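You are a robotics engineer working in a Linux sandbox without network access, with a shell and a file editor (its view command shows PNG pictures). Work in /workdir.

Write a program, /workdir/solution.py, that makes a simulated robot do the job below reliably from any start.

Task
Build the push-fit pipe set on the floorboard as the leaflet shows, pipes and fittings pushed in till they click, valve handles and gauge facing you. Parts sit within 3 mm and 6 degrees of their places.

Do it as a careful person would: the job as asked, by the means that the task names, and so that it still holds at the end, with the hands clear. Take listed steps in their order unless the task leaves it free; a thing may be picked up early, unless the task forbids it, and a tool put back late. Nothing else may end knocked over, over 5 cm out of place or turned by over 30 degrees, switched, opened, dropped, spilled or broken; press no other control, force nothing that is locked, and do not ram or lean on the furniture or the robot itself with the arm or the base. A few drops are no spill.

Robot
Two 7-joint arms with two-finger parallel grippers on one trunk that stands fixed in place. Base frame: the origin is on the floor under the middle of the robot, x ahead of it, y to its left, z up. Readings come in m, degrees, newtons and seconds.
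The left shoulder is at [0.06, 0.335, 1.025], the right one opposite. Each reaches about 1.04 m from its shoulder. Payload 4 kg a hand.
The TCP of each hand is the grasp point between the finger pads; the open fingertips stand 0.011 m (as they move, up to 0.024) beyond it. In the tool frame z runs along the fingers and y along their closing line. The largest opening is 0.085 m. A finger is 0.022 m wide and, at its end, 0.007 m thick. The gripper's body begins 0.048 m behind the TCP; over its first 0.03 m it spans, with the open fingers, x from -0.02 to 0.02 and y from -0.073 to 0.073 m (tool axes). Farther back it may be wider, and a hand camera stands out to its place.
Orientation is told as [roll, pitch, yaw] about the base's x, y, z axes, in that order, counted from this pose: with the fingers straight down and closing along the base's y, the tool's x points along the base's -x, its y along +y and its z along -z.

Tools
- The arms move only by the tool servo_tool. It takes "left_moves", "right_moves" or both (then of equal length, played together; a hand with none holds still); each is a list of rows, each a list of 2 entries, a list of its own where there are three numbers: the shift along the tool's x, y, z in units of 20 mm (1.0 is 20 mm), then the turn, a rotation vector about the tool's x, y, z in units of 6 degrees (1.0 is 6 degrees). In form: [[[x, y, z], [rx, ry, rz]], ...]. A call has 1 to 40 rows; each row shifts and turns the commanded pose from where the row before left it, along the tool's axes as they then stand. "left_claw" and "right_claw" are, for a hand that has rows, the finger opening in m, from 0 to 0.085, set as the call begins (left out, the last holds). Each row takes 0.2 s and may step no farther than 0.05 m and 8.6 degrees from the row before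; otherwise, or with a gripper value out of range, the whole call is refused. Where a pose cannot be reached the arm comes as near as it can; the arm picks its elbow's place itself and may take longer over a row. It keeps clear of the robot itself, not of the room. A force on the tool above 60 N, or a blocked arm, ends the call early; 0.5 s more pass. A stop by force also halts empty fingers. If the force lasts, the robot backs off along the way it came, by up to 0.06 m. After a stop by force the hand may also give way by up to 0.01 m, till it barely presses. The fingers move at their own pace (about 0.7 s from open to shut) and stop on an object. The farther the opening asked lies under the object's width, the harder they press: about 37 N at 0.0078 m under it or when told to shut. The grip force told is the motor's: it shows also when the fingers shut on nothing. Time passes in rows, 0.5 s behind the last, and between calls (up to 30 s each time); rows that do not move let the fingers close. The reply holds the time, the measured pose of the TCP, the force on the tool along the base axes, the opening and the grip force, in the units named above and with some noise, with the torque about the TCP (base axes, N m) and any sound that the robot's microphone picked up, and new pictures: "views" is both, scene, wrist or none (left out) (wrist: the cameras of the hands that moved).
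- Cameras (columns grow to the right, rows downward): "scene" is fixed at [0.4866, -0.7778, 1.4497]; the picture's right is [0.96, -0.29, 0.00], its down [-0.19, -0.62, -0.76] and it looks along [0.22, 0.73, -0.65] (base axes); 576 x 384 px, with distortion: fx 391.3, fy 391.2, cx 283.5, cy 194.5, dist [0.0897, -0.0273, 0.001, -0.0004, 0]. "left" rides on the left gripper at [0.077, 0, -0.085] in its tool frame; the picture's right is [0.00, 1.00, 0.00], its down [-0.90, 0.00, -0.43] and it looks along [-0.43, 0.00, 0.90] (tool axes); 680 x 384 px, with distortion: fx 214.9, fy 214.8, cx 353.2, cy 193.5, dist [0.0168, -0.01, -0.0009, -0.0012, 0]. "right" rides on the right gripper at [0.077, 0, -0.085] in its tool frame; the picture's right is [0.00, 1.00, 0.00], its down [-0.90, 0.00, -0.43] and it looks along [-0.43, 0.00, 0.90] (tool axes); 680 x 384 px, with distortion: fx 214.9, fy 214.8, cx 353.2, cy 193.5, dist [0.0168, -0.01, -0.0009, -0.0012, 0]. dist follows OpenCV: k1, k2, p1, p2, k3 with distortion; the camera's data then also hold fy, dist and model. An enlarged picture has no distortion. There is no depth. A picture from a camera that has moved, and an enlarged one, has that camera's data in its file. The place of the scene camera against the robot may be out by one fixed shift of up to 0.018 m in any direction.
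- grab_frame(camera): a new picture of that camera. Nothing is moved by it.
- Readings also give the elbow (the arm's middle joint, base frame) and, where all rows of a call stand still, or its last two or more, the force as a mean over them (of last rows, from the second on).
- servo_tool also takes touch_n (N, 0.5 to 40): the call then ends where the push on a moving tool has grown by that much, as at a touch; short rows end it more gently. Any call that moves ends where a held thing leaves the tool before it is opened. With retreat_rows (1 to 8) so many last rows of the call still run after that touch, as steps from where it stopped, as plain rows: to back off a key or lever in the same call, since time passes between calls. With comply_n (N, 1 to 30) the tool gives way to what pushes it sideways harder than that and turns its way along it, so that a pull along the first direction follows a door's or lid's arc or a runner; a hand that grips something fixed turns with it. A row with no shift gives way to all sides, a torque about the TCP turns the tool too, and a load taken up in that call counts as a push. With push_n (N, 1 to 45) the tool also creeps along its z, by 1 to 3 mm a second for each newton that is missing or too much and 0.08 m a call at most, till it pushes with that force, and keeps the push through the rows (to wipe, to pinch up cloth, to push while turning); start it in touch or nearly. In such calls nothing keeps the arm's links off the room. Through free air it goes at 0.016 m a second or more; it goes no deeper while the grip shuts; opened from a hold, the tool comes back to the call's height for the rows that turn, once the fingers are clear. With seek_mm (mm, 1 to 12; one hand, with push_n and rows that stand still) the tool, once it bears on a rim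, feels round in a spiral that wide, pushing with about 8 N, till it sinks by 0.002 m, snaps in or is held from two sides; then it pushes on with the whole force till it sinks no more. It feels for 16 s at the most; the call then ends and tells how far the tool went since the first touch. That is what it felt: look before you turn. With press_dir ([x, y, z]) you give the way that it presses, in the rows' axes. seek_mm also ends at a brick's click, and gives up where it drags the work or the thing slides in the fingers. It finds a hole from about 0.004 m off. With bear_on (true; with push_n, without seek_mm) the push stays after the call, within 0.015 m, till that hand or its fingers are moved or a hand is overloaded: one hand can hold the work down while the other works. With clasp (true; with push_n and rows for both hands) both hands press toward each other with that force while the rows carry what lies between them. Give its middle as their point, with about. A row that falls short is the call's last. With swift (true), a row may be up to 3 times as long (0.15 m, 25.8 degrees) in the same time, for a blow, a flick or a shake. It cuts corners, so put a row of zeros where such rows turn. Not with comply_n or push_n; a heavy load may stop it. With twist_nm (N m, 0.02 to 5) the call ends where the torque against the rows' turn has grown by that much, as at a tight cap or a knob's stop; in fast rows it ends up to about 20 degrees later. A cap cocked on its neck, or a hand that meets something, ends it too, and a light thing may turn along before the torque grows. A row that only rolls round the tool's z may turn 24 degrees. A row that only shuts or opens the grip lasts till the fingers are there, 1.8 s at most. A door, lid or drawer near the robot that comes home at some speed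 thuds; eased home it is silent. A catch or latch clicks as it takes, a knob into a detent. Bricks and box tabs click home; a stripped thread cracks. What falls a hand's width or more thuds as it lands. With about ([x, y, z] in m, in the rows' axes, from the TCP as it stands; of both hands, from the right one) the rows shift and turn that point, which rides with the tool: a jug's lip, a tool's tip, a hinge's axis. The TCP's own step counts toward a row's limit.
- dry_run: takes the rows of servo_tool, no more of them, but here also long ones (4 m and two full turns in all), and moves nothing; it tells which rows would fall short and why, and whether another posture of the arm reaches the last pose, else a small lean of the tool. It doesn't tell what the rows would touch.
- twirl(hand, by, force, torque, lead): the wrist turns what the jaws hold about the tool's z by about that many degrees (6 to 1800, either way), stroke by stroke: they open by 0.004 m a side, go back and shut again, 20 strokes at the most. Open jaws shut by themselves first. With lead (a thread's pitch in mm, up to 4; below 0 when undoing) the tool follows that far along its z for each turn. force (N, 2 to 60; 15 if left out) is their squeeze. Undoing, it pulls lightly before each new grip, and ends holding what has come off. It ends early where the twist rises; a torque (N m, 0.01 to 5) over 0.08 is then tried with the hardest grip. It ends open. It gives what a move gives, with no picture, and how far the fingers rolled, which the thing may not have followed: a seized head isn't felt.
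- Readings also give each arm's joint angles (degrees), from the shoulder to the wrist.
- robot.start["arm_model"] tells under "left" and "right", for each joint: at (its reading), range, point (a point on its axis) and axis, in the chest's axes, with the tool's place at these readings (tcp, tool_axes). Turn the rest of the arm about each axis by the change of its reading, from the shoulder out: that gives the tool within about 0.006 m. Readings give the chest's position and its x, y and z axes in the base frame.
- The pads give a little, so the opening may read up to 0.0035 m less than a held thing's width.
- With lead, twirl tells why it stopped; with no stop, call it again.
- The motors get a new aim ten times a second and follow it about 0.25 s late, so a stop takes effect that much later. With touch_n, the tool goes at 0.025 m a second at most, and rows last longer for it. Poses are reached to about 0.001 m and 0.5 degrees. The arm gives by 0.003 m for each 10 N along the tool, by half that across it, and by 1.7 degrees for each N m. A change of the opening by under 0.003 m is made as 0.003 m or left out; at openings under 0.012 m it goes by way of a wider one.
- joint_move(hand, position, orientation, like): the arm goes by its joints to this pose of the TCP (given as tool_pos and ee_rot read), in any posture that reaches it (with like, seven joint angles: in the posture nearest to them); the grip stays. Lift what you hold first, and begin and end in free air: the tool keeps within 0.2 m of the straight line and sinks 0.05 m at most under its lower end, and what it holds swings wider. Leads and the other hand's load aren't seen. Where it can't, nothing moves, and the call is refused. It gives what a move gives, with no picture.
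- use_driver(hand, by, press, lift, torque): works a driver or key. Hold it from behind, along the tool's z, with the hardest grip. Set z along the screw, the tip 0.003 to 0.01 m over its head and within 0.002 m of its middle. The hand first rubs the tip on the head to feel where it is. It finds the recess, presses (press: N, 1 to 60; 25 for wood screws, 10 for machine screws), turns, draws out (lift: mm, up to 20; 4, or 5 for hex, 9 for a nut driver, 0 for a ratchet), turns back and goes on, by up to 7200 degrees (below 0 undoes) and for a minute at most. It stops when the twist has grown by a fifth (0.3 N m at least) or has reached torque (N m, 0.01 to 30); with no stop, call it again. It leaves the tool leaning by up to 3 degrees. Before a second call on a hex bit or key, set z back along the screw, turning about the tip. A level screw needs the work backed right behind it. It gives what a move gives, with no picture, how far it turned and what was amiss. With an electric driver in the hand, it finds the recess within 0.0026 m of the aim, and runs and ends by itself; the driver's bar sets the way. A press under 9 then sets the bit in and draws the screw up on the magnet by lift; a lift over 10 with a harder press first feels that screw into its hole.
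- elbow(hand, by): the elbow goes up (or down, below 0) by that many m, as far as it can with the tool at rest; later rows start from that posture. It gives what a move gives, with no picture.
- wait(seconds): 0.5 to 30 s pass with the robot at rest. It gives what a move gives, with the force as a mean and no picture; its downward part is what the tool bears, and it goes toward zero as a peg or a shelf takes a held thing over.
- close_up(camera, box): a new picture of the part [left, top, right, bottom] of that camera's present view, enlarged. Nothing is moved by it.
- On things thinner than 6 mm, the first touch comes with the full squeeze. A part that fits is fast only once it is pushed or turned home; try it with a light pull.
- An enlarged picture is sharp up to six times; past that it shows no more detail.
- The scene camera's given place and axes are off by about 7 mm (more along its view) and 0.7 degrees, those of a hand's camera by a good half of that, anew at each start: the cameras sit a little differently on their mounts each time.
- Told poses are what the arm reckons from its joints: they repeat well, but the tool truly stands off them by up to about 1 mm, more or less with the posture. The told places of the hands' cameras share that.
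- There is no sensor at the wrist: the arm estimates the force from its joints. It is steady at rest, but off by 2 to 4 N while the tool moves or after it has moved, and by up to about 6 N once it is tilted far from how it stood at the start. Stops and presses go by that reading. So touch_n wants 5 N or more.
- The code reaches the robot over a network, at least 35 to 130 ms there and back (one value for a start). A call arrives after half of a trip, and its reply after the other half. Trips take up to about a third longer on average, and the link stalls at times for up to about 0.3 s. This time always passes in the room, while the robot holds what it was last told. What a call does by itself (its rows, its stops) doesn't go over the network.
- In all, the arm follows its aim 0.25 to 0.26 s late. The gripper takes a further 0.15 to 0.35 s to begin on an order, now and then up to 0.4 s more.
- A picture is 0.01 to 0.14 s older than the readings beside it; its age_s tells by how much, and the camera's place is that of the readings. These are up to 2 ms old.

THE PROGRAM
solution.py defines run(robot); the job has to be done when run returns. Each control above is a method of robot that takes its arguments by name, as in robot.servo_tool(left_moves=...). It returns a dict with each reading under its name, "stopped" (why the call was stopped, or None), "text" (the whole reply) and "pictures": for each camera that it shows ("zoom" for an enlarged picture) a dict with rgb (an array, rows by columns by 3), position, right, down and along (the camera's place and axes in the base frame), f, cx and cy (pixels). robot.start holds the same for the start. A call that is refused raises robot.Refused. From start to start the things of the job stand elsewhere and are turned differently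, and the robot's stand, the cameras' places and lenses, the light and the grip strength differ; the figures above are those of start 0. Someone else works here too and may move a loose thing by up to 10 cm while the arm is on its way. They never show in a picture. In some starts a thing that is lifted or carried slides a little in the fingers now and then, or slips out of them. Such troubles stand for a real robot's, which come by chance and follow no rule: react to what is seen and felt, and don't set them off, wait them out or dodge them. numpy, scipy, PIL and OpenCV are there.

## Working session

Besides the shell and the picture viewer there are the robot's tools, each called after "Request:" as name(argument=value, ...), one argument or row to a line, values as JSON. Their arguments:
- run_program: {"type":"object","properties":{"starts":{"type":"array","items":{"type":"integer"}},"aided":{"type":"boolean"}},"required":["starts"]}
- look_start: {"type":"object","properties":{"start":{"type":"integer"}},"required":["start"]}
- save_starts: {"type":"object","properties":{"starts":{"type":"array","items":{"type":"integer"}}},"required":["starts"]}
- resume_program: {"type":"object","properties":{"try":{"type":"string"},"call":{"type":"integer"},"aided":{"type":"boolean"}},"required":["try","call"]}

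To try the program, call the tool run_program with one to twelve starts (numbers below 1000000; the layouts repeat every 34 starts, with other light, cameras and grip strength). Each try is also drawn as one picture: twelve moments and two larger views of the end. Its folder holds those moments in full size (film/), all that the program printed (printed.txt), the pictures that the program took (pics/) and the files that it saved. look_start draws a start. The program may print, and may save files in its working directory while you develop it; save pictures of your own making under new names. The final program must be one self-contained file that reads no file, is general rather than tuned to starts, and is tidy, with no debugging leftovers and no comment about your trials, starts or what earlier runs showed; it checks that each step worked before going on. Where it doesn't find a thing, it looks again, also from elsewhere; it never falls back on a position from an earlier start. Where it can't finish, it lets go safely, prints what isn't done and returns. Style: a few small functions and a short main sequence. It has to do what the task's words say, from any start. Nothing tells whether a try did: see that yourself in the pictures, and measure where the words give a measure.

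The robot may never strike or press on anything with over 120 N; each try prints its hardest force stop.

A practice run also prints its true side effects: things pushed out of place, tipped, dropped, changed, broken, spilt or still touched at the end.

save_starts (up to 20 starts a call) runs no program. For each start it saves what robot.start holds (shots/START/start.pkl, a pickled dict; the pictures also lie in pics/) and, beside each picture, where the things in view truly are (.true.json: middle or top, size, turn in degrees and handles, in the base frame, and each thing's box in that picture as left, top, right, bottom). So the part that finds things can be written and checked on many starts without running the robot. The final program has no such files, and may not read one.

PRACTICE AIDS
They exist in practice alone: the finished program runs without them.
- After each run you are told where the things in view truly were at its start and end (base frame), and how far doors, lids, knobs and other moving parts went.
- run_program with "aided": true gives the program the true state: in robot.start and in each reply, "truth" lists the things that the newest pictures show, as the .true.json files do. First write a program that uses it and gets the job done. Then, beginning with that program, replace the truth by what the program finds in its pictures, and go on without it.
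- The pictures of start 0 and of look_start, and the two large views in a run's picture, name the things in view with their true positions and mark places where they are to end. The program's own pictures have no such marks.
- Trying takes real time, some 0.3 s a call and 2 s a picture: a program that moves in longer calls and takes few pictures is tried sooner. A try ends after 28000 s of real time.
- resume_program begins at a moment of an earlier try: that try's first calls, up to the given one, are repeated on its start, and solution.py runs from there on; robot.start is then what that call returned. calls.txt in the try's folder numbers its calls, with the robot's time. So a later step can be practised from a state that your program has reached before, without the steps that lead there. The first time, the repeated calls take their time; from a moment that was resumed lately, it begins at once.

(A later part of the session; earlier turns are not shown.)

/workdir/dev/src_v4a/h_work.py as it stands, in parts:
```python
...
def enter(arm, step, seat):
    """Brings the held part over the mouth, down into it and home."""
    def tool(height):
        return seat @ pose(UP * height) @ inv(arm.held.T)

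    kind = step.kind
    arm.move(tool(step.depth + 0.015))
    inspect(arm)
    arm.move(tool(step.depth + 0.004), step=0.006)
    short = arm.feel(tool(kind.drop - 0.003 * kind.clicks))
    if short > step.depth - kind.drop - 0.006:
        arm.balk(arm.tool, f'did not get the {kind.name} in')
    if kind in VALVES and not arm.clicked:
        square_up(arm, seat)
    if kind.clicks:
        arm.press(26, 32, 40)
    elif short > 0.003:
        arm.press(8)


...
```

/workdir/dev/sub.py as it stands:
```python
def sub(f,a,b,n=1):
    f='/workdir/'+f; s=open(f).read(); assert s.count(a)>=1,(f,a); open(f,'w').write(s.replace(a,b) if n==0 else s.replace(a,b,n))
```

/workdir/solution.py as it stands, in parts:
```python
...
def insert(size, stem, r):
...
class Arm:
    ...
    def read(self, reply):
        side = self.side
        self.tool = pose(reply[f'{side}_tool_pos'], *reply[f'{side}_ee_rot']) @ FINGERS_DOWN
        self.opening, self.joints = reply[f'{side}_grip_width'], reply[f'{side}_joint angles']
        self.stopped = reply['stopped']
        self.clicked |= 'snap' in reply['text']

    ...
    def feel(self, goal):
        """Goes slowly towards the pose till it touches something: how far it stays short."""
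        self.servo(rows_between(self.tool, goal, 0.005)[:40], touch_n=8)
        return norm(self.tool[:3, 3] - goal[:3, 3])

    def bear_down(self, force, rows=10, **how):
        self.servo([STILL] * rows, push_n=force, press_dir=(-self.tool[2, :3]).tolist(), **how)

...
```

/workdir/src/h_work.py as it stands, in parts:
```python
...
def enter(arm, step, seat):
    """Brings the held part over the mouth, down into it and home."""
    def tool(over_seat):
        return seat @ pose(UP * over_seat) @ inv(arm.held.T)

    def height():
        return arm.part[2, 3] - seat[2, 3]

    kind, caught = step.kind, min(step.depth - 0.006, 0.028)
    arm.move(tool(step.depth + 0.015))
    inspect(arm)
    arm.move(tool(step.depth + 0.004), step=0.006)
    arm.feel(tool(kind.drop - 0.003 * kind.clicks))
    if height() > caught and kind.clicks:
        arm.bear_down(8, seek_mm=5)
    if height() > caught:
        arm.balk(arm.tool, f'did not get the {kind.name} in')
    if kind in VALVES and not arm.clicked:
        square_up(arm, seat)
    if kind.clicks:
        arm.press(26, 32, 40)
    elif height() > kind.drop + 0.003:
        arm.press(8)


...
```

```bash
cd /workdir && cat src/b_models.py; cat dev/hook.py; cat dev/drop2.py
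```

```text
# ---------------------------------------------------------------- models

def stroke(a, b, gap=1.2 * MM):
    """Points along a straight edge, each with the edge's direction."""
    a, b = np.asarray(a, float), np.asarray(b, float)
    n = max(1, round(norm(b - a) / gap))
    points = a + (np.arange(n)[:, None] + 0.5) / n * (b - a)
    return np.hstack([points, np.tile(unit(b - a), (n, 1))])


def circle(radius, z, gap=1.2 * MM):
    """Points round a level circle, each with the circle's direction."""
    a = np.linspace(0, 2 * np.pi, max(1, round(2 * np.pi * radius / gap)), endpoint=False)
    c, s, o = np.cos(a), np.sin(a), np.zeros_like(a)
    return np.c_[radius * c, radius * s, o + z, -s, c, o]


class Lathe:
    """A turned solid: its (radius, height) outline, and the rims and flanks that show as edges."""
    GRID = 0.1 * MM

    def __init__(self, outline, rims=(), flanks=(), at=np.eye(4)):
        self.at, self.flanks = at, np.reshape(flanks, (-1, 3)) * MM
        self.rims = [circle(r * MM, z * MM) for r, z in rims]
        outline = np.array(outline) * MM
        cells = np.round(outline / self.GRID).astype(np.int32) + [0, 1]
        solid = cv2.fillPoly(np.zeros(cells.max(0)[::-1] + 2, np.uint8), [cells], 1)
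        self.solid = cv2.erode(solid, np.ones((9, 9), np.uint8)) > 0
        stations = np.vstack([stroke(a, b, 6 * MM)[:, :2] for a, b in zip(outline, outline[1:])])
        self.skin = np.vstack([circle(r, z, 6 * MM)[:, :3] for r, z in np.r_[outline, stations]])

    def edges(self, eye):
        found = list(self.rims)
        for r, low, high in self.flanks:
            spread = np.arccos(min(1, r / max(norm(eye[:2]), 1e-9)))
            for a in np.arctan2(eye[1], eye[0]) + np.array([-spread, spread]):
                x, y = r * np.cos(a), r * np.sin(a)
                found.append(stroke((x, y, low), (x, y, high)))
        return found

    def holds(self, P):
        row = np.clip(P[..., 2] / self.GRID + 1.5, 0, self.solid.shape[0] - 1)
        col = np.minimum(np.hypot(P[..., 0], P[..., 1]) / self.GRID + 0.5, self.solid.shape[1] - 1)
        return self.solid[row.astype(int), col.astype(int)]


class Block:
    """A box between two corners, with the lines and the level rings (x, y, z, radius) that show."""

    def __init__(self, low, high, lines=(), rings=()):
        self.at, self.low, self.high = np.eye(4), np.array(low) * MM, np.array(high) * MM
        self.lines = [stroke(*np.array(ends) * MM) for ends in lines]
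        self.lines += [circle(r * MM, z * MM) + np.r_[x, y, 0, 0, 0, 0] * MM
                       for x, y, z, r in rings]
        self.core = np.array([(self.low + 2.5 * MM, self.high - 2.5 * MM)])

    @cached_property
    def skin(self):
        axes = [np.linspace(a, b, int((b - a) / (7 * MM)) + 2) for a, b in zip(self.low, self.high)]
        grid = np.stack(np.meshgrid(*axes), -1).reshape(-1, 3)
        return grid[((grid == self.low) | (grid == self.high)).any(1)]

    def edges(self, eye):
        return self.lines

    def holds(self, P):
        return ((P > self.low + 0.4 * MM) & (P < self.high - 0.4 * MM)).all(-1)


class Model:
    """Solids that make up one thing, with spots on it that must have certain colours.

    It needs some of these colours in sight, and turns most readily about its pivot. Nothing of
    it shows under the height low, or behind the solids that are its covers.
    """

    def __init__(self, solids, spots=(), needs=1, pivot=(0, 0, 0), low=-np.inf):
        self.solids, self.pivot, self.low, self.covers = solids, np.array(pivot) * MM, low, []
        self.spots = [(colour, np.array(points, float) * MM) for colour, points in spots]
        self.needs = needs

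    def but(self, **changes):
        model = copy(self)
        vars(model).update(changes)
        return model

    def solids_at(self, T):
        moved = [copy(solid) for solid in self.solids]
        for solid in moved:
            solid.at = T @ solid.at
        return moved

    @cached_property
    def skin(self):
        return np.vstack([apply(solid.at, solid.skin) for solid in self.solids])

    def holds(self, P):
        return np.any([s.holds(apply(inv(s.at), P)) for s in self.solids + self.covers], axis=0)

    def shows(self, points, eye):
        steps = np.r_[1:40:1.2, 40:200:4][:, None, None] * MM
        hidden = self.holds(points + steps * unit(eye - points)).any(0)
        return ~hidden & (points[:, 2] >= self.low)

    def edges(self, eye):
        """Points and directions of the edges that are seen from this place."""
        points, ways = [], []
        for solid in self.solids:
            for edge in solid.edges(apply(inv(solid.at), eye)):
                points.append(apply(solid.at, edge[:, :3]))
                ways.append(edge[:, 3:] @ solid.at[:3, :3].T)
        points, ways = np.vstack(points), np.vstack(ways)
        seen = self.shows(points, eye)
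        return points[seen], ways[seen]


# ---------------------------------------------------------------- the hand

FINGERS_DOWN = np.diag([-1.0, 1.0, -1.0, 1.0])
NOMINAL_MOUNT = pose((0.077, 0, -0.085), roll=-25.45, yaw=90)
WIDEST = 0.085
LEVEL = 25  # the hand's lean at which its camera looks straight down


def leaning(at, lean=LEVEL, yaw=0, roll=0):
    """The tool pose whose fingers lean forward from straight down, with the camera on top."""
    return pose(at, roll=roll, yaw=180 + yaw) @ pose(pitch=lean) @ FINGERS_DOWN


def stance(tool):
    """The lean, yaw and roll of a tool pose."""
    x, y, z = tool[:3, :3].T
    return np.degrees(np.arctan2([x[2], y[0], y[2]], [-z[2], -y[1], norm(y[:2])]))


def way(A, B, step):
    """The tool poses on the straight way from one to another, both ends included."""
    a, b = (np.r_[T[:3, 3], stance(T)] for T in (A, B))
    n = max(1, norm(b[:3] - a[:3]) / step, norm(b[3:] - a[3:]) / 7)
    return [leaning(p[:3], *p[3:]) for p in np.linspace(a, b, int(np.ceil(n)) + 1)]


def fingertip(opening):
    """How far the fingertips stand beyond the TCP at this opening."""
    return np.sqrt(0.0575 ** 2 - (opening / 2 - 0.0057) ** 2) - 0.0333


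def pad_edges(opening):
    """The edges of the finger pads that the hand's own camera sees, in the tool frame."""
    y, tip = opening / 2 / MM, fingertip(opening) / MM
    lines = [[(11, y + 1.5, tip - 35), (11, y + 1.5, tip - 6)],
             [(11, y + 6.5, tip - 35), (11, y + 6.5, tip - 14)],
             [(11, y + 2, tip - 37.5), (11, y + 6, tip - 37.5)],
             [(11, y + 2, tip - 3.45), (11, y + 6, tip - 3.45)],
             [(-11, y, tip - 35), (-11, y, tip - 6)],
             [(-6.5, y, tip), (6.5, y, tip)]]
    return Model([Block((0, 0, 0), (0, 0, 0), np.array(lines) * [1, s, 1]) for s in (-1, 1)])


@lru_cache(64)
def hand_boxes(opening):
    """The low and high corners of boxes that enclose the hand, in the tool frame."""
    y, tip = opening / 2 / MM, fingertip(opening) / MM
    finger = np.array([((-11, y, tip - 38), (11, y + 8, tip)),
                       ((-8, y + 6, tip - 38), (8, y + 16, tip - 6)),
                       ((-19, y + 1, tip - 58), (19, y + 15, tip - 38)),
                       ((-14, y + 15, tip - 58), (14, y + 33, tip - 41)),
                       ((-20, max(y / 2, 8), -68), (20, min(y + 46, 74), tip - 58))])
    body = [((-20, -30, -64), (20, 30, -48)), ((-20, -71, -96), (20, 71, -64)),
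            ((-39, -42, -150), (39, 42, -80)), ((-50, -50, -300), (50, 50, -150)),
            ((39, -22, -112), (100, 22, -66)), ((39, -48, -180), (78, 48, -130))]
    return np.sort(np.vstack([finger, finger * [1, -1, 1], body]), axis=1) * MM


@lru_cache(64)
def hand_points(opening):
    """The corners and the middles of the hand's boxes, of their edges and of their faces."""
    shares = np.array(list(product((0, 0.5, 1), repeat=3)))
    return np.vstack([low + shares * (high - low) for low, high in hand_boxes(opening)])


def clearance(tool, opening, points):
    """How far the hand keeps from these points; below 0 where it would hit one."""
    P = apply(inv(tool), points)
    P = P[(np.abs(P[:, :2]) < 0.11).all(1) & (P[:, 2] < 0.05)]
    return min(np.maximum(low - P, P - high).max(1).min(initial=1)
               for low, high in hand_boxes(opening))



# ================================================================ development hook
import pickle as _pk, time as _tm, sys as _sys, builtins as _bi
np.set_printoptions(precision=3, suppress=True, linewidth=170)
class _Rec:
    def __init__(s, robot):
        s._r, s.start, s.Refused, s.n, s.last = robot, robot.start, robot.Refused, 0, robot.start
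        s.f = open('rec.pk', 'wb'); s.put('start', {}, robot.start)
    def put(s, name, k, r):
        r = dict(r)
        r['pictures'] = {c: {**p, 'rgb': cv2.imencode('.png', p['rgb'])[1]} for c, p in r.get('pictures', {}).items()}
        _pk.dump((name, k, r), s.f); s.f.flush()
    def __getattr__(s, name):
        def call(**k):
            r = getattr(s._r, name)(**k); s.n += 1; s.put(name, k, r); s.last = r
            return r
        return call
_LOG = None
def _log(*a):
    _bi.print('%4d' % ROBOT.n, *a, file=_LOG, flush=True)
def print(*a):
    _bi.print('[%d]' % ROBOT.n, *a); _log('***', *a)
def _d(A, B, pivot=(0, 0, 0)):
    D = inv(A) @ B
    return 'd%s r%s' % (np.round((apply(D, pivot) - pivot) * 1000, 1), np.round(np.degrees(Rotation.from_matrix(D[:3, :3]).as_rotvec()), 1))
_FITS = []
def _st(T): return 'l%.0f y%.0f r%.0f' % tuple(stance(T))
def _tr(kind, p):
    names = {'thin collar': 'thin pipe collar', 'wide collar': 'wide pipe collar', 'thin insert': 'thin pipe insert', 'wide insert': 'wide pipe insert', 'stop end': 'push-fit stop end',
             'red valve': 'red service valve', 'blue valve': 'blue service valve', 'gauge loop': 'copper test loop'}
    c = [t for t in ROBOT.last.get('truth') or [] if t['name'] == names.get(kind.name, kind.name)]
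    if not c: return ''
    t = min(c, key=lambda t: norm(np.array(t['centre']) - p))
    return 'TRUE off %s tilt %.0f yaw %.0f' % (np.round((p - t['centre']) * 1000), t.get('tilt', 0), t['yaw'])
def _wrap():
    g = globals()
    def wrap(owner, name, text):
        f = owner[name] if isinstance(owner, dict) else getattr(owner, name)
        def w(*a, **k):
            t0 = _tm.process_time(); r = f(*a, **k); t = text(r, *a, **k); dt = _tm.process_time() - t0
            if t: _log(t + (' (%.0fs)' % dt if dt > 3 else ''))
            return r
        owner.__setitem__(name, w) if isinstance(owner, dict) else setattr(owner, name, w)
    def keep(who, view, model, T0, m):
        if 'KEEP' in g: _FITS.append((ROBOT.n, who, ROBOT.last, view, model, T0, m))
        return '   %-8s %.2f %s' % (who, m.score, _d(T0, m.T, model.pivot))
    def who(): return _sys._getframe(3).f_code.co_name
    def who2():
        f = _sys._getframe(3)
        while f.f_code.co_name in ('measure', 'w'): f = f.f_back
        return f.f_code.co_name
    wrap(g, 'locate', lambda r, view, model, guesses, *a: keep('aim', view, model, guesses[0], r) if who() == 'aim' else '')
    wrap(g, 'wiggle', lambda r, views, model, m, give, near: keep(who2(), views[0], model, near, r))
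    wrap(g, 'examine', lambda r, views, kind, p: keep('examine', views[1], kind.model, r.T, Match(r.score, r.T))[:16] + ' %s seed %s at %s tilt %.0f %s' % (
        kind.name, np.round(p * 1000), np.round(middle_of(r) * 1000), tilt(r.T), _tr(kind, middle_of(r))))
    F = lambda arm: 'F%s' % np.array(ROBOT.last[arm.side + '_ft_force'])
    Z = lambda arm: 'foot%s' % np.round(arm.part[:3, 3] * 1000, 1) if arm.held else ''
    wrap(Arm, 'feel', lambda r, arm, goal, **k: '   feel short %.1f %s %s %s' % (r * 1000, 'touch' if arm.stopped else '', F(arm), Z(arm)))
    wrap(Arm, 'press', lambda r, arm, *f, **k: '   press clicks %d %s %s %s' % (arm.clicked, F(arm), Z(arm), arm.stopped or ''))
    wrap(Arm, 'bear_down', lambda r, arm, *f, **k: '   SEEK %s %s %s' % (F(arm), Z(arm), arm.stopped or '') if 'seek_mm' in k else '')
    wrap(Arm, 'set_fingers', lambda r, arm, o: '   fingers %.1f' % (arm.opening * 1000))
    wrap(Arm, 'unwind', lambda r, arm: '   unwind %s' % np.round(arm.joints))
    wrap(g, 'camera_mount', lambda r, *a: 'mount %.2f %s' % (r.score, _d(NOMINAL_MOUNT, r.T)))
    wrap(g, 'plan_for', lambda r, bench, step, thing, *a, **k: '%s at %s score %.2f tilt %.0f: %s %s cost %.1f %s' % (
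        thing.kind.name, np.round(middle_of(thing) * 1000), thing.score, tilt(thing.T), r.arm.side, {'fit': 'direct', 'right': 'RESCUE', 'sweep': 'SWEEP %.0f' % heading(r.T[:3, 0])}[r.aim], r.cost, _st(r.T @ r.grasp)))
    wrap(g, 'resting_place', lambda r, bench, arm: '   set down at %s tilt %.0f %s' % (np.round(r[:3, 3] * 1000), tilt(r), _st(r @ inv(arm.held.T))))
_wrap()
_run = run
def run(robot):
    global ROBOT, _LOG
    _LOG = open('log.txt', 'w')
    ROBOT = _Rec(robot); t0 = _tm.process_time()
    try: _run(ROBOT)
    finally: print('cpu %.0f s' % (_tm.process_time() - t0))


# forced drops: each first pick from step FIRST on is dropped with chance P
import random as _random
_P, _FIRST = 0.55, (0, 0, 4, 8, 12)
def _run(robot):
    rnd = _random.Random(int(abs(robot.start['left_tool_pos'][0] * 1e4 + robot.start['right_tool_pos'][1] * 1e5)))
    first = rnd.choice(_FIRST); state = {'left': None}
    move = Arm.move
    def mv(arm, goal, step=0.035, **how):
        if arm.held and state['left'] is not None:
            rows = rows_between(arm.tool, goal, step); t = len(rows) * 0.2 + 0.9
            if t > state['left']:
                n = int(np.clip(state['left'] / 0.2, 1, len(rows))); state['left'] = None
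                arm.servo(rows[:n]); kind = arm.held.kind
                arm.held = None; arm.parted = arm.tool[:3, 3]
                arm.servo([STILL] * 2, claw=min(WIDEST, kind.width + 0.02))
                _log('DROP', kind.name, np.round(arm.tool[:3, 3], 3))
                raise Trouble(f'forced drop of the {kind.name}')
            state['left'] -= t
        move(arm, goal, step, **how)
    Arm.move = mv
    feel = Arm.feel
    def fl(arm, goal):
        if arm.held and arm.held.kind is VALVES[0] and _sys._getframe(1).f_code.co_name == 'enter':
            goal = turned(goal, UP * np.radians(7), arm.part[:3, 3]); arm.move(turned(arm.tool, UP * np.radians(7), arm.part[:3, 3]))
        return feel(arm, goal)
    Arm.feel = fl
    arms, steps = [Arm(robot, side) for side in ('left', 'right')], leaflet()
    for arm in arms:
        arm.wake()
    bench = Bench(arms, steps)
    for i, step in enumerate(steps):
        state['left'] = rnd.uniform(1.0, 4.5) if i >= first and rnd.random() < _P else None
        try:
            build(bench, step)
        except Trouble as t:
            print('FAILED', t); withdraw(bench)
            if step.kind in PIPES or step.kind in VALVES: break
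            bench.built.append(Thing(step.kind, bench.board @ step.seat, 1))
    withdraw(bench)
```

```bash
cd /workdir && cat dev/sub.py && python - <<'EOF'
import sys; sys.path.insert(0,'dev')
from sub import sub
sub('src/h_work.py', """    arm.feel(tool(kind.drop - 0.003 * kind.clicks))
    if height() > caught and kind.clicks:
        arm.bear_down(8, seek_mm=5)
    if height() > caught:
""", """    short = arm.feel(tool(kind.drop - 0.003 * kind.clicks))
    if kind.clicks and height() > caught:
        arm.bear_down(8, seek_mm=5)
    elif kind.clicks and short < 0.0017 and not arm.clicked:
        arm.feel(tool(-0.012))
    if not -0.008 < height() < caught:
""")
EOF
sed -n '/^def enter/,/^def press_on/p' src/h_work.py; cat src/*.py dev/hook.py > solution.py; python -c "import ast;ast.parse(open('solution.py').read())"; grep -h "feel short" runs/031_*/log.txt | awk '{print $4}' | sort -n | uniq -c | head -40
```

```text
def sub(f,a,b,n=1):
    f='/workdir/'+f; s=open(f).read(); assert s.count(a)>=1,(f,a); open(f,'w').write(s.replace(a,b) if n==0 else s.replace(a,b,n))
def enter(arm, step, seat):
    """Brings the held part over the mouth, down into it and home."""
    def tool(over_seat):
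        return seat @ pose(UP * over_seat) @ inv(arm.held.T)

    def height():
        return arm.part[2, 3] - seat[2, 3]

    kind, caught = step.kind, min(step.depth - 0.006, 0.028)
    arm.move(tool(step.depth + 0.015))
    inspect(arm)
    arm.move(tool(step.depth + 0.004), step=0.006)
    short = arm.feel(tool(kind.drop - 0.003 * kind.clicks))
    if kind.clicks and height() > caught:
        arm.bear_down(8, seek_mm=5)
    elif kind.clicks and short < 0.0017 and not arm.clicked:
        arm.feel(tool(-0.012))
    if not -0.008 < height() < caught:
        arm.balk(arm.tool, f'did not get the {kind.name} in')
    if kind in VALVES and not arm.clicked:
        square_up(arm, seat)
    if kind.clicks:
        arm.press(26, 32, 40)
    elif height() > kind.drop + 0.003:
        arm.press(8)


def press_on(bench, arm, kind, T):
      3 0.1
     12 0.2
     19 0.3
     19 0.4
     27 0.5
     31 0.6
     31 0.7
     17 0.8
     17 0.9
     17 1.0
     10 1.1
      7 1.2
      9 1.3
     12 1.4
      6 1.5
      4 1.6
      2 1.7
      1 2.0
      1 2.6
      1 3.0
      2 3.2
      1 3.3
      3 3.4
      2 3.5
      2 3.6
      5 3.7
      1 3.8
      3 3.9
      1 4.0
      7 4.1
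      6 4.2
      2 4.3
      7 4.4
      3 4.5
      4 4.6
      3 4.7
      8 4.8
      7 4.9
      6 5.0
      2 5.1
```

Request:
run_program(
  starts=[106,107,108,109,110,111,112,113,114,115],
  aided=true,
)

```text
start 106: the program ran to its end; ended at 706 s after 412 calls; force stops 0; side effects: none; picture: runs/036_start106/film.png
truly, at the start (base frame, m): thin pipe collar middle [0.704, 0.325, 0.745], turned -110.0 degrees; thin pipe insert middle [0.642, 0.267, 0.762], turned -90.0 degrees; wide pipe collar middle [0.631, -0.196, 0.745], turned -72.0 degrees; wide pipe insert middle [0.698, 0.197, 0.762], turned -90.0 degrees; wide pipe collar middle [0.617, 0.331, 0.745], turned -102.0 degrees; wide pipe insert middle [0.698, 0.267, 0.762], turned -90.0 degrees; thin pipe collar middle [0.626, -0.373, 0.745], turned -84.0 degrees; thin pipe insert middle [0.642, 0.197, 0.762], turned -90.0 degrees; thin red pipe middle [0.775, 0.225, 0.79], turned -90.0 degrees; push-fit stop end middle [0.551, -0.437, 0.755], turned -97.0 degrees; wide red pipe middle [0.835, 0.315, 0.802], turned -90.0 degrees; red service valve middle [0.699, -0.318, 0.776], turned -77.0 degrees; wide blue pipe middle [0.835, 0.225, 0.802], turned -90.0 degrees; blue service valve middle [0.737, -0.255, 0.776], turned -79.0 degrees; thin blue pipe middle [0.775, 0.315, 0.79], turned -90.0 degrees; push-fit stop end middle [0.703, -0.448, 0.755], turned -109.0 degrees
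truly, at the end (base frame, m): thin pipe collar middle [0.705, 0.087, 0.803], turned -171.0 degrees; thin pipe insert middle [0.705, -0.148, 0.84], turned -90.0 degrees; wide pipe collar middle [0.705, 0.013, 0.803], turned -73.0 degrees; wide pipe insert middle [0.705, 0.013, 0.864], turned -90.0 degrees; wide pipe collar middle [0.705, -0.073, 0.803], turned -72.0 degrees; wide pipe insert middle [0.705, -0.073, 0.864], turned -89.0 degrees; thin pipe collar middle [0.705, -0.148, 0.803], turned -69.0 degrees; thin pipe insert middle [0.705, 0.088, 0.84], turned -98.0 degrees; thin red pipe middle [0.705, 0.088, 0.808], turned -90.0 degrees; push-fit stop end middle [0.705, -0.148, 0.85], turned -98.0 degrees; wide red pipe middle [0.705, 0.013, 0.82], turned -90.0 degrees; red service valve middle [0.698, 0.013, 0.891], turned -89.0 degrees; wide blue pipe middle [0.705, -0.073, 0.82], turned -105.0 degrees; blue service valve middle [0.698, -0.073, 0.891], turned -92.0 degrees; thin blue pipe middle [0.705, -0.148, 0.808], turned -90.0 degrees; push-fit stop end middle [0.705, 0.088, 0.85], turned -108.0 degrees
[412] the pipe set is built
[412] cpu 110 s

start 107: the program ran to its end; ended at 667 s after 414 calls; force stops 0; side effects: none; picture: runs/036_start107/film.png
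truly, at the start (base frame, m): thin pipe collar middle [0.639, 0.324, 0.745], turned -89.0 degrees; thin pipe insert middle [0.642, 0.267, 0.762], turned -90.0 degrees; wide pipe collar middle [0.624, -0.25, 0.745], turned -81.0 degrees; wide pipe insert middle [0.698, 0.197, 0.762], turned -90.0 degrees; wide pipe collar middle [0.617, 0.402, 0.745], turned -110.0 degrees; wide pipe insert middle [0.698, 0.267, 0.762], turned -90.0 degrees; thin pipe collar middle [0.703, -0.393, 0.745], turned -103.0 degrees; thin pipe insert middle [0.642, 0.197, 0.762], turned -90.0 degrees; thin red pipe middle [0.775, 0.225, 0.79], turned -90.0 degrees; push-fit stop end middle [0.548, -0.441, 0.755], turned -77.0 degrees; wide red pipe middle [0.835, 0.315, 0.802], turned -90.0 degrees; red service valve middle [0.76, -0.332, 0.776], turned -85.0 degrees; wide blue pipe middle [0.835, 0.225, 0.802], turned -90.0 degrees; blue service valve middle [0.766, -0.216, 0.776], turned -88.0 degrees; thin blue pipe middle [0.775, 0.315, 0.79], turned -90.0 degrees; push-fit stop end middle [0.686, -0.329, 0.755], turned -78.0 degrees
truly, at the end (base frame, m): thin pipe collar middle [0.705, -0.148, 0.803], turned -29.0 degrees; thin pipe insert middle [0.705, -0.148, 0.84], turned -91.0 degrees; wide pipe collar middle [0.705, 0.013, 0.803], turned -81.0 degrees; wide pipe insert middle [0.705, 0.013, 0.864], turned -90.0 degrees; wide pipe collar middle [0.705, -0.074, 0.803], turned -110.0 degrees; wide pipe insert middle [0.705, -0.073, 0.864], turned -90.0 degrees; thin pipe collar middle [0.705, 0.088, 0.803], turned -118.0 degrees; thin pipe insert middle [0.705, 0.088, 0.84], turned -91.0 degrees; thin red pipe middle [0.705, 0.088, 0.808], turned -90.0 degrees; push-fit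 stop end middle [0.705, -0.148, 0.85], turned -76.0 degrees; wide red pipe middle [0.705, 0.013, 0.82], turned -90.0 degrees; red service valve middle [0.698, 0.013, 0.891], turned -90.0 degrees; wide blue pipe middle [0.705, -0.073, 0.82], turned -105.0 degrees; blue service valve middle [0.698, -0.073, 0.891], turned -90.0 degrees; thin blue pipe middle [0.705, -0.148, 0.808], turned -90.0 degrees; push-fit stop end middle [0.705, 0.088, 0.85], turned -78.0 degrees
[414] the pipe set is built
[414] cpu 104 s

start 108: the program ran to its end; ended at 672 s after 419 calls; force stops 0; side effects: none; picture: runs/036_start108/film.png
truly, at the start (base frame, m): thin pipe collar middle [0.715, 0.331, 0.745], turned -127.0 degrees; thin pipe insert middle [0.642, 0.267, 0.762], turned -90.0 degrees; wide pipe collar middle [0.741, -0.24, 0.745], turned -92.0 degrees; wide pipe insert middle [0.698, 0.197, 0.762], turned -90.0 degrees; wide pipe collar middle [0.565, 0.29, 0.745], turned -85.0 degrees; wide pipe insert middle [0.698, 0.267, 0.762], turned -90.0 degrees; thin pipe collar middle [0.609, -0.239, 0.745], turned -72.0 degrees; thin pipe insert middle [0.642, 0.197, 0.762], turned -90.0 degrees; thin red pipe middle [0.775, 0.225, 0.79], turned -90.0 degrees; push-fit stop end middle [0.665, -0.393, 0.755], turned -58.0 degrees; wide red pipe middle [0.835, 0.315, 0.802], turned -90.0 degrees; red service valve middle [0.741, -0.362, 0.776], turned -90.0 degrees; wide blue pipe middle [0.835, 0.225, 0.802], turned -90.0 degrees; blue service valve middle [0.809, -0.152, 0.776], turned -85.0 degrees; thin blue pipe middle [0.775, 0.315, 0.79], turned -90.0 degrees; push-fit stop end middle [0.739, -0.465, 0.755], turned -104.0 degrees
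truly, at the end (base frame, m): thin pipe collar middle [0.705, -0.148, 0.803], turned -82.0 degrees; wide pipe collar middle [0.706, 0.013, 0.803], turned -167.0 degrees; wide pipe collar middle [0.705, -0.074, 0.803], turned -119.0 degrees; thin pipe collar middle [0.705, 0.088, 0.803], turned -73.0 degrees; thin pipe insert middle [0.705, 0.088, 0.84], turned -87.0 degrees; thin red pipe middle [0.705, 0.088, 0.808], turned -90.0 degrees; push-fit stop end middle [0.705, 0.088, 0.85], turned -58.0 degrees; wide red pipe middle [0.705, 0.013, 0.82], turned -90.0 degrees; red service valve middle [0.698, 0.013, 0.891], turned -92.0 degrees; wide blue pipe middle [0.705, -0.073, 0.82], turned -90.0 degrees; blue service valve middle [0.698, -0.073, 0.891], turned -89.0 degrees; thin blue pipe middle [0.705, -0.148, 0.808], turned -90.0 degrees; push-fit stop end middle [0.705, -0.148, 0.85], turned -104.0 degrees; copper test loop middle [0.705, -0.031, 0.961], turned -90.0 degrees
[170] the left hand does not see the wide collar where it was
[419] the pipe set is built
[419] cpu 117 s

start 109: the program ran to its end; ended at 687 s after 413 calls; force stops 0; side effects: none; picture: runs/036_start109/film.png
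truly, at the start (base frame, m): thin pipe collar middle [0.683, 0.325, 0.745], turned -93.0 degrees; thin pipe insert middle [0.642, 0.267, 0.762], turned -90.0 degrees; wide pipe collar middle [0.597, -0.259, 0.745], turned -65.0 degrees; wide pipe insert middle [0.698, 0.197, 0.762], turned -90.0 degrees; wide pipe collar middle [0.565, 0.368, 0.745], turned -81.0 degrees; wide pipe insert middle [0.698, 0.267, 0.762], turned -90.0 degrees; thin pipe collar middle [0.734, -0.239, 0.745], turned -85.0 degrees; thin pipe insert middle [0.642, 0.197, 0.762], turned -90.0 degrees; thin red pipe middle [0.775, 0.225, 0.79], turned -90.0 degrees; push-fit stop end middle [0.624, -0.391, 0.755], turned -103.0 degrees; wide red pipe middle [0.835, 0.315, 0.802], turned -90.0 degrees; red service valve middle [0.745, -0.328, 0.776], turned -108.0 degrees; wide blue pipe middle [0.835, 0.225, 0.802], turned -90.0 degrees; blue service valve middle [0.806, -0.17, 0.776], turned -86.0 degrees; thin blue pipe middle [0.775, 0.315, 0.79], turned -90.0 degrees; push-fit stop end middle [0.766, -0.425, 0.755], turned -85.0 degrees
truly, at the end (base frame, m): thin pipe collar middle [0.706, 0.088, 0.803], turned 179.0 degrees; thin pipe insert middle [0.705, -0.148, 0.84], turned -89.0 degrees; wide pipe collar middle [0.705, 0.013, 0.803], turned -65.0 degrees; wide pipe insert middle [0.705, 0.013, 0.864], turned -100.0 degrees; wide pipe collar middle [0.705, -0.074, 0.803], turned -80.0 degrees; wide pipe insert middle [0.705, -0.073, 0.864], turned -90.0 degrees; thin pipe collar middle [0.705, -0.148, 0.803], turned -129.0 degrees; thin pipe insert middle [0.705, 0.088, 0.84], turned -89.0 degrees; thin red pipe middle [0.705, 0.088, 0.808], turned -67.0 degrees; push-fit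 stop end middle [0.705, 0.088, 0.85], turned -103.0 degrees; wide red pipe middle [0.705, 0.013, 0.82], turned -90.0 degrees; red service valve middle [0.698, 0.012, 0.891], turned -87.0 degrees; wide blue pipe middle [0.705, -0.073, 0.82], turned -90.0 degrees; blue service valve middle [0.698, -0.073, 0.891], turned -88.0 degrees; thin blue pipe middle [0.705, -0.148, 0.808], turned -90.0 degrees; push-fit stop end middle [0.705, -0.148, 0.85], turned -84.0 degrees
[413] the pipe set is built
[413] cpu 106 s

start 110: the program ran to its end; ended at 1406 s after 697 calls; force stops 0; side effects: none; picture: runs/036_start110/film.png
truly, at the start (base frame, m): thin pipe collar middle [0.57, 0.251, 0.745], turned -68.0 degrees; thin pipe insert middle [0.642, 0.267, 0.762], turned -90.0 degrees; wide pipe collar middle [0.61, -0.174, 0.745], turned -93.0 degrees; wide pipe insert middle [0.698, 0.197, 0.762], turned -90.0 degrees; wide pipe collar middle [0.616, 0.359, 0.745], turned -68.0 degrees; wide pipe insert middle [0.698, 0.267, 0.762], turned -90.0 degrees; thin pipe collar middle [0.556, -0.356, 0.745], turned -76.0 degrees; thin pipe insert middle [0.642, 0.197, 0.762], turned -90.0 degrees; thin red pipe middle [0.775, 0.225, 0.79], turned -90.0 degrees; push-fit stop end middle [0.621, -0.463, 0.755], turned -100.0 degrees; wide red pipe middle [0.835, 0.315, 0.802], turned -90.0 degrees; red service valve middle [0.695, -0.323, 0.776], turned -70.0 degrees; wide blue pipe middle [0.835, 0.225, 0.802], turned -90.0 degrees; blue service valve middle [0.722, -0.25, 0.776], turned -88.0 degrees; thin blue pipe middle [0.775, 0.315, 0.79], turned -90.0 degrees; push-fit stop end middle [0.761, -0.465, 0.755], turned -61.0 degrees
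truly, at the end (base frame, m): thin pipe collar middle [0.705, 0.088, 0.803], turned -83.0 degrees; thin pipe insert middle [0.705, -0.148, 0.84], turned -90.0 degrees; wide pipe collar middle [0.705, 0.013, 0.803], turned -94.0 degrees; wide pipe insert middle [0.705, 0.013, 0.864], turned -92.0 degrees; wide pipe collar middle [0.705, -0.074, 0.803], turned -60.0 degrees; thin pipe collar middle [0.705, -0.149, 0.803], turned -59.0 degrees; thin pipe insert middle [0.705, 0.088, 0.84], turned -89.0 degrees; thin red pipe middle [0.705, 0.088, 0.808], turned -90.0 degrees; push-fit stop end middle [0.705, -0.148, 0.85], turned -46.0 degrees; wide red pipe middle [0.705, 0.013, 0.82], turned -90.0 degrees; red service valve middle [0.698, 0.013, 0.891], turned -89.0 degrees; wide blue pipe middle [0.705, -0.073, 0.82], turned -90.0 degrees; blue service valve middle [0.698, -0.073, 0.891], turned -89.0 degrees; thin blue pipe middle [0.705, -0.148, 0.808], turned -81.0 degrees; push-fit stop end middle [0.705, 0.088, 0.85], turned -61.0 degrees; copper test loop middle [0.705, -0.031, 0.961], turned -89.0 degrees
[172] the left hand does not see the wide collar where it was
[338] the stop end slipped out of the fingers
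[364] the right hand does not see the stop end where it was
[400] the right hand met something on its way to the stop end
[409] the right hand does not reach [ 0.72 -0.28  0.81]
[410] the right hand does not reach [ 0.73 -0.28  0.86]
[421] the right hand met something on its way behind the stop end
[433] the right hand met something on its way behind the stop end
[697] the pipe set is built
[697] cpu 699 s

start 111: the program ran to its end; ended at 657 s after 416 calls; force stops 0; side effects: none; picture: runs/036_start111/film.png
truly, at the start (base frame, m): thin pipe collar middle [0.736, 0.38, 0.745], turned -109.0 degrees; thin pipe insert middle [0.642, 0.267, 0.762], turned -90.0 degrees; wide pipe collar middle [0.677, -0.238, 0.745], turned -85.0 degrees; wide pipe insert middle [0.698, 0.197, 0.762], turned -90.0 degrees; wide pipe collar middle [0.577, 0.311, 0.745], turned -91.0 degrees; wide pipe insert middle [0.698, 0.267, 0.762], turned -90.0 degrees; thin pipe collar middle [0.606, -0.238, 0.745], turned -118.0 degrees; thin pipe insert middle [0.642, 0.197, 0.762], turned -90.0 degrees; thin red pipe middle [0.775, 0.225, 0.79], turned -90.0 degrees; push-fit stop end middle [0.562, -0.403, 0.755], turned -59.0 degrees; wide red pipe middle [0.835, 0.315, 0.802], turned -90.0 degrees; red service valve middle [0.758, -0.336, 0.776], turned -85.0 degrees; wide blue pipe middle [0.835, 0.225, 0.802], turned -90.0 degrees; blue service valve middle [0.63, -0.132, 0.776], turned -82.0 degrees; thin blue pipe middle [0.775, 0.315, 0.79], turned -90.0 degrees; push-fit stop end middle [0.68, -0.395, 0.755], turned -61.0 degrees
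truly, at the end (base frame, m): thin pipe collar middle [0.705, 0.088, 0.803], turned -124.0 degrees; thin pipe insert middle [0.705, -0.149, 0.84], turned -91.0 degrees; wide pipe collar middle [0.705, 0.013, 0.803], turned -150.0 degrees; wide pipe insert middle [0.705, 0.013, 0.864], turned -92.0 degrees; wide pipe collar middle [0.705, -0.074, 0.803], turned -91.0 degrees; wide pipe insert middle [0.705, -0.073, 0.864], turned -91.0 degrees; thin pipe collar middle [0.705, -0.148, 0.803], turned -102.0 degrees; thin pipe insert middle [0.705, 0.088, 0.84], turned -90.0 degrees; thin red pipe middle [0.705, 0.088, 0.808], turned -90.0 degrees; push-fit stop end middle [0.705, -0.148, 0.85], turned -60.0 degrees; wide red pipe middle [0.705, 0.013, 0.82], turned -90.0 degrees; red service valve middle [0.698, 0.013, 0.891], turned -92.0 degrees; wide blue pipe middle [0.705, -0.073, 0.82], turned -90.0 degrees; blue service valve middle [0.698, -0.073, 0.891], turned -91.0 degrees; thin blue pipe middle [0.705, -0.148, 0.808], turned -90.0 degrees; push-fit stop end middle [0.705, 0.088, 0.85], turned -62.0 degrees
[416] the pipe set is built
[416] cpu 101 s

start 112: the program ran to its end; ended at 675 s after 416 calls; force stops 0; side effects: none; picture: runs/036_start112/film.png
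truly, at the start (base frame, m): thin pipe collar middle [0.728, 0.344, 0.745], turned -87.0 degrees; thin pipe insert middle [0.642, 0.267, 0.762], turned -90.0 degrees; wide pipe collar middle [0.587, -0.245, 0.745], turned -104.0 degrees; wide pipe insert middle [0.698, 0.197, 0.762], turned -90.0 degrees; wide pipe collar middle [0.552, 0.347, 0.745], turned -94.0 degrees; wide pipe insert middle [0.698, 0.267, 0.762], turned -90.0 degrees; thin pipe collar middle [0.665, -0.224, 0.745], turned -116.0 degrees; thin pipe insert middle [0.642, 0.197, 0.762], turned -90.0 degrees; thin red pipe middle [0.775, 0.225, 0.79], turned -90.0 degrees; push-fit stop end middle [0.757, -0.33, 0.755], turned -80.0 degrees; wide red pipe middle [0.835, 0.315, 0.802], turned -90.0 degrees; red service valve middle [0.697, -0.371, 0.776], turned -91.0 degrees; wide blue pipe middle [0.835, 0.225, 0.802], turned -90.0 degrees; blue service valve middle [0.739, -0.243, 0.776], turned -71.0 degrees; thin blue pipe middle [0.775, 0.315, 0.79], turned -90.0 degrees; push-fit stop end middle [0.718, -0.429, 0.755], turned -98.0 degrees
truly, at the end (base frame, m): thin pipe collar middle [0.705, 0.088, 0.803], turned -88.0 degrees; thin pipe insert middle [0.705, -0.148, 0.84], turned -90.0 degrees; wide pipe collar middle [0.705, 0.012, 0.803], turned -104.0 degrees; wide pipe insert middle [0.705, 0.013, 0.864], turned -90.0 degrees; wide pipe collar middle [0.704, -0.073, 0.803], turned -94.0 degrees; wide pipe insert middle [0.705, -0.073, 0.864], turned -90.0 degrees; thin pipe collar middle [0.705, -0.149, 0.803], turned -176.0 degrees; thin pipe insert middle [0.705, 0.088, 0.84], turned -90.0 degrees; thin red pipe middle [0.705, 0.088, 0.808], turned -90.0 degrees; push-fit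 stop end middle [0.705, 0.088, 0.85], turned -92.0 degrees; wide red pipe middle [0.705, 0.013, 0.82], turned -90.0 degrees; red service valve middle [0.698, 0.013, 0.891], turned -90.0 degrees; wide blue pipe middle [0.705, -0.073, 0.82], turned -90.0 degrees; blue service valve middle [0.698, -0.073, 0.891], turned -90.0 degrees; thin blue pipe middle [0.705, -0.148, 0.808], turned -90.0 degrees; push-fit stop end middle [0.705, -0.148, 0.85], turned -159.0 degrees
[416] the pipe set is built
[416] cpu 112 s

start 113: the program ran to its end; ended at 741 s after 468 calls; force stops 0; side effects: none; picture: runs/036_start113/film.png
truly, at the start (base frame, m): thin pipe collar middle [0.667, 0.321, 0.745], turned -115.0 degrees; thin pipe insert middle [0.642, 0.267, 0.762], turned -90.0 degrees; wide pipe collar middle [0.562, -0.225, 0.745], turned -101.0 degrees; wide pipe insert middle [0.698, 0.197, 0.762], turned -90.0 degrees; wide pipe collar middle [0.584, 0.238, 0.745], turned -83.0 degrees; wide pipe insert middle [0.698, 0.267, 0.762], turned -90.0 degrees; thin pipe collar middle [0.637, -0.217, 0.745], turned -90.0 degrees; thin pipe insert middle [0.642, 0.197, 0.762], turned -90.0 degrees; thin red pipe middle [0.775, 0.225, 0.79], turned -90.0 degrees; push-fit stop end middle [0.672, -0.41, 0.755], turned -69.0 degrees; wide red pipe middle [0.835, 0.315, 0.802], turned -90.0 degrees; red service valve middle [0.725, -0.318, 0.776], turned -97.0 degrees; wide blue pipe middle [0.835, 0.225, 0.802], turned -90.0 degrees; blue service valve middle [0.778, -0.168, 0.776], turned -107.0 degrees; thin blue pipe middle [0.775, 0.315, 0.79], turned -90.0 degrees; push-fit stop end middle [0.723, -0.467, 0.755], turned -123.0 degrees
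truly, at the end (base frame, m): thin pipe collar middle [0.705, 0.087, 0.803], turned -56.0 degrees; thin pipe insert middle [0.705, -0.148, 0.84], turned -66.0 degrees; wide pipe collar middle [0.704, -0.073, 0.803], turned -102.0 degrees; wide pipe insert middle [0.705, 0.013, 0.864], turned -91.0 degrees; wide pipe collar middle [0.705, 0.012, 0.803], turned -82.0 degrees; wide pipe insert middle [0.705, -0.073, 0.864], turned -90.0 degrees; thin pipe collar middle [0.705, -0.148, 0.803], turned -90.0 degrees; thin pipe insert middle [0.705, 0.088, 0.84], turned -90.0 degrees; thin red pipe middle [0.705, 0.088, 0.808], turned -90.0 degrees; push-fit stop end middle [0.705, 0.088, 0.85], turned -69.0 degrees; wide red pipe middle [0.705, 0.013, 0.82], turned -90.0 degrees; red service valve middle [0.698, 0.013, 0.891], turned -89.0 degrees; wide blue pipe middle [0.705, -0.073, 0.82], turned -105.0 degrees; blue service valve middle [0.698, -0.073, 0.891], turned -90.0 degrees; thin blue pipe middle [0.705, -0.148, 0.808], turned -90.0 degrees; push-fit stop end middle [0.705, -0.148, 0.85], turned 79.0 degrees
[326] the stop end slipped out of the fingers
[468] the pipe set is built
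[468] cpu 125 s

start 114: the program ran to its end; ended at 671 s after 420 calls; force stops 0; side effects: none; picture: runs/036_start114/film.png
truly, at the start (base frame, m): thin pipe collar middle [0.763, 0.394, 0.745], turned -112.0 degrees; thin pipe insert middle [0.642, 0.267, 0.762], turned -90.0 degrees; wide pipe collar middle [0.665, -0.25, 0.745], turned -92.0 degrees; wide pipe insert middle [0.698, 0.197, 0.762], turned -90.0 degrees; wide pipe collar middle [0.623, 0.316, 0.745], turned -96.0 degrees; wide pipe insert middle [0.698, 0.267, 0.762], turned -90.0 degrees; thin pipe collar middle [0.579, -0.25, 0.745], turned -98.0 degrees; thin pipe insert middle [0.642, 0.197, 0.762], turned -90.0 degrees; thin red pipe middle [0.775, 0.225, 0.79], turned -90.0 degrees; push-fit stop end middle [0.569, -0.374, 0.755], turned -97.0 degrees; wide red pipe middle [0.835, 0.315, 0.802], turned -90.0 degrees; red service valve middle [0.751, -0.349, 0.776], turned -123.0 degrees; wide blue pipe middle [0.835, 0.225, 0.802], turned -90.0 degrees; blue service valve middle [0.784, -0.239, 0.776], turned -91.0 degrees; thin blue pipe middle [0.775, 0.315, 0.79], turned -90.0 degrees; push-fit stop end middle [0.656, -0.411, 0.755], turned -124.0 degrees
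truly, at the end (base frame, m): thin pipe collar middle [0.705, -0.148, 0.803], turned -91.0 degrees; thin pipe insert middle [0.705, -0.148, 0.84], turned -88.0 degrees; wide pipe collar middle [0.704, 0.013, 0.803], turned -122.0 degrees; wide pipe insert middle [0.705, 0.013, 0.864], turned -90.0 degrees; wide pipe collar middle [0.704, -0.073, 0.803], turned -50.0 degrees; wide pipe insert middle [0.705, -0.073, 0.864], turned -90.0 degrees; thin pipe collar middle [0.705, 0.088, 0.803], turned -98.0 degrees; thin pipe insert middle [0.705, 0.088, 0.84], turned -90.0 degrees; thin red pipe middle [0.705, 0.088, 0.808], turned -90.0 degrees; push-fit stop end middle [0.705, 0.088, 0.85], turned -97.0 degrees; wide red pipe middle [0.705, 0.013, 0.82], turned -90.0 degrees; red service valve middle [0.698, 0.013, 0.891], turned -90.0 degrees; wide blue pipe middle [0.705, -0.073, 0.82], turned -105.0 degrees; blue service valve middle [0.698, -0.073, 0.891], turned -90.0 degrees; thin blue pipe middle [0.705, -0.148, 0.808], turned -90.0 degrees; push-fit stop end middle [0.705, -0.148, 0.85], turned -124.0 degrees
[194] the left hand does not see the thin collar where it was
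[420] the pipe set is built
[420] cpu 107 s

start 115: the program ran to its end; ended at 698 s after 414 calls; force stops 0; side effects: none; picture: runs/036_start115/film.png
truly, at the start (base frame, m): thin pipe collar middle [0.698, 0.342, 0.745], turned -83.0 degrees; thin pipe insert middle [0.642, 0.267, 0.762], turned -90.0 degrees; wide pipe collar middle [0.714, -0.3, 0.745], turned -95.0 degrees; wide pipe insert middle [0.698, 0.197, 0.762], turned -90.0 degrees; wide pipe collar middle [0.575, 0.243, 0.745], turned -79.0 degrees; wide pipe insert middle [0.698, 0.267, 0.762], turned -90.0 degrees; thin pipe collar middle [0.58, -0.324, 0.745], turned -114.0 degrees; thin pipe insert middle [0.642, 0.197, 0.762], turned -90.0 degrees; thin red pipe middle [0.775, 0.225, 0.79], turned -90.0 degrees; push-fit stop end middle [0.635, -0.463, 0.755], turned -78.0 degrees; wide red pipe middle [0.835, 0.315, 0.802], turned -90.0 degrees; red service valve middle [0.838, -0.227, 0.776], turned -62.0 degrees; wide blue pipe middle [0.835, 0.225, 0.802], turned -90.0 degrees; blue service valve middle [0.608, -0.146, 0.776], turned -61.0 degrees; thin blue pipe middle [0.775, 0.315, 0.79], turned -90.0 degrees; push-fit stop end middle [0.775, -0.362, 0.755], turned -98.0 degrees
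truly, at the end (base frame, m): thin pipe collar middle [0.705, 0.088, 0.803], turned -97.0 degrees; thin pipe insert middle [0.705, -0.148, 0.84], turned -90.0 degrees; wide pipe collar middle [0.705, -0.073, 0.803], turned -95.0 degrees; wide pipe insert middle [0.705, 0.013, 0.864], turned -120.0 degrees; wide pipe collar middle [0.705, 0.013, 0.803], turned -79.0 degrees; wide pipe insert middle [0.705, -0.073, 0.864], turned -90.0 degrees; thin pipe collar middle [0.705, -0.148, 0.803], turned -99.0 degrees; thin pipe insert middle [0.705, 0.088, 0.84], turned -93.0 degrees; thin red pipe middle [0.705, 0.088, 0.808], turned -90.0 degrees; push-fit stop end middle [0.705, -0.148, 0.85], turned -78.0 degrees; wide red pipe middle [0.705, 0.013, 0.82], turned -90.0 degrees; red service valve middle [0.698, 0.013, 0.891], turned -90.0 degrees; wide blue pipe middle [0.705, -0.073, 0.82], turned -91.0 degrees; blue service valve middle [0.698, -0.073, 0.891], turned -92.0 degrees; thin blue pipe middle [0.705, -0.148, 0.808], turned -110.0 degrees; push-fit stop end middle [0.705, 0.088, 0.85], turned -104.0 degrees
[414] the pipe set is built
[414] cpu 104 s
```

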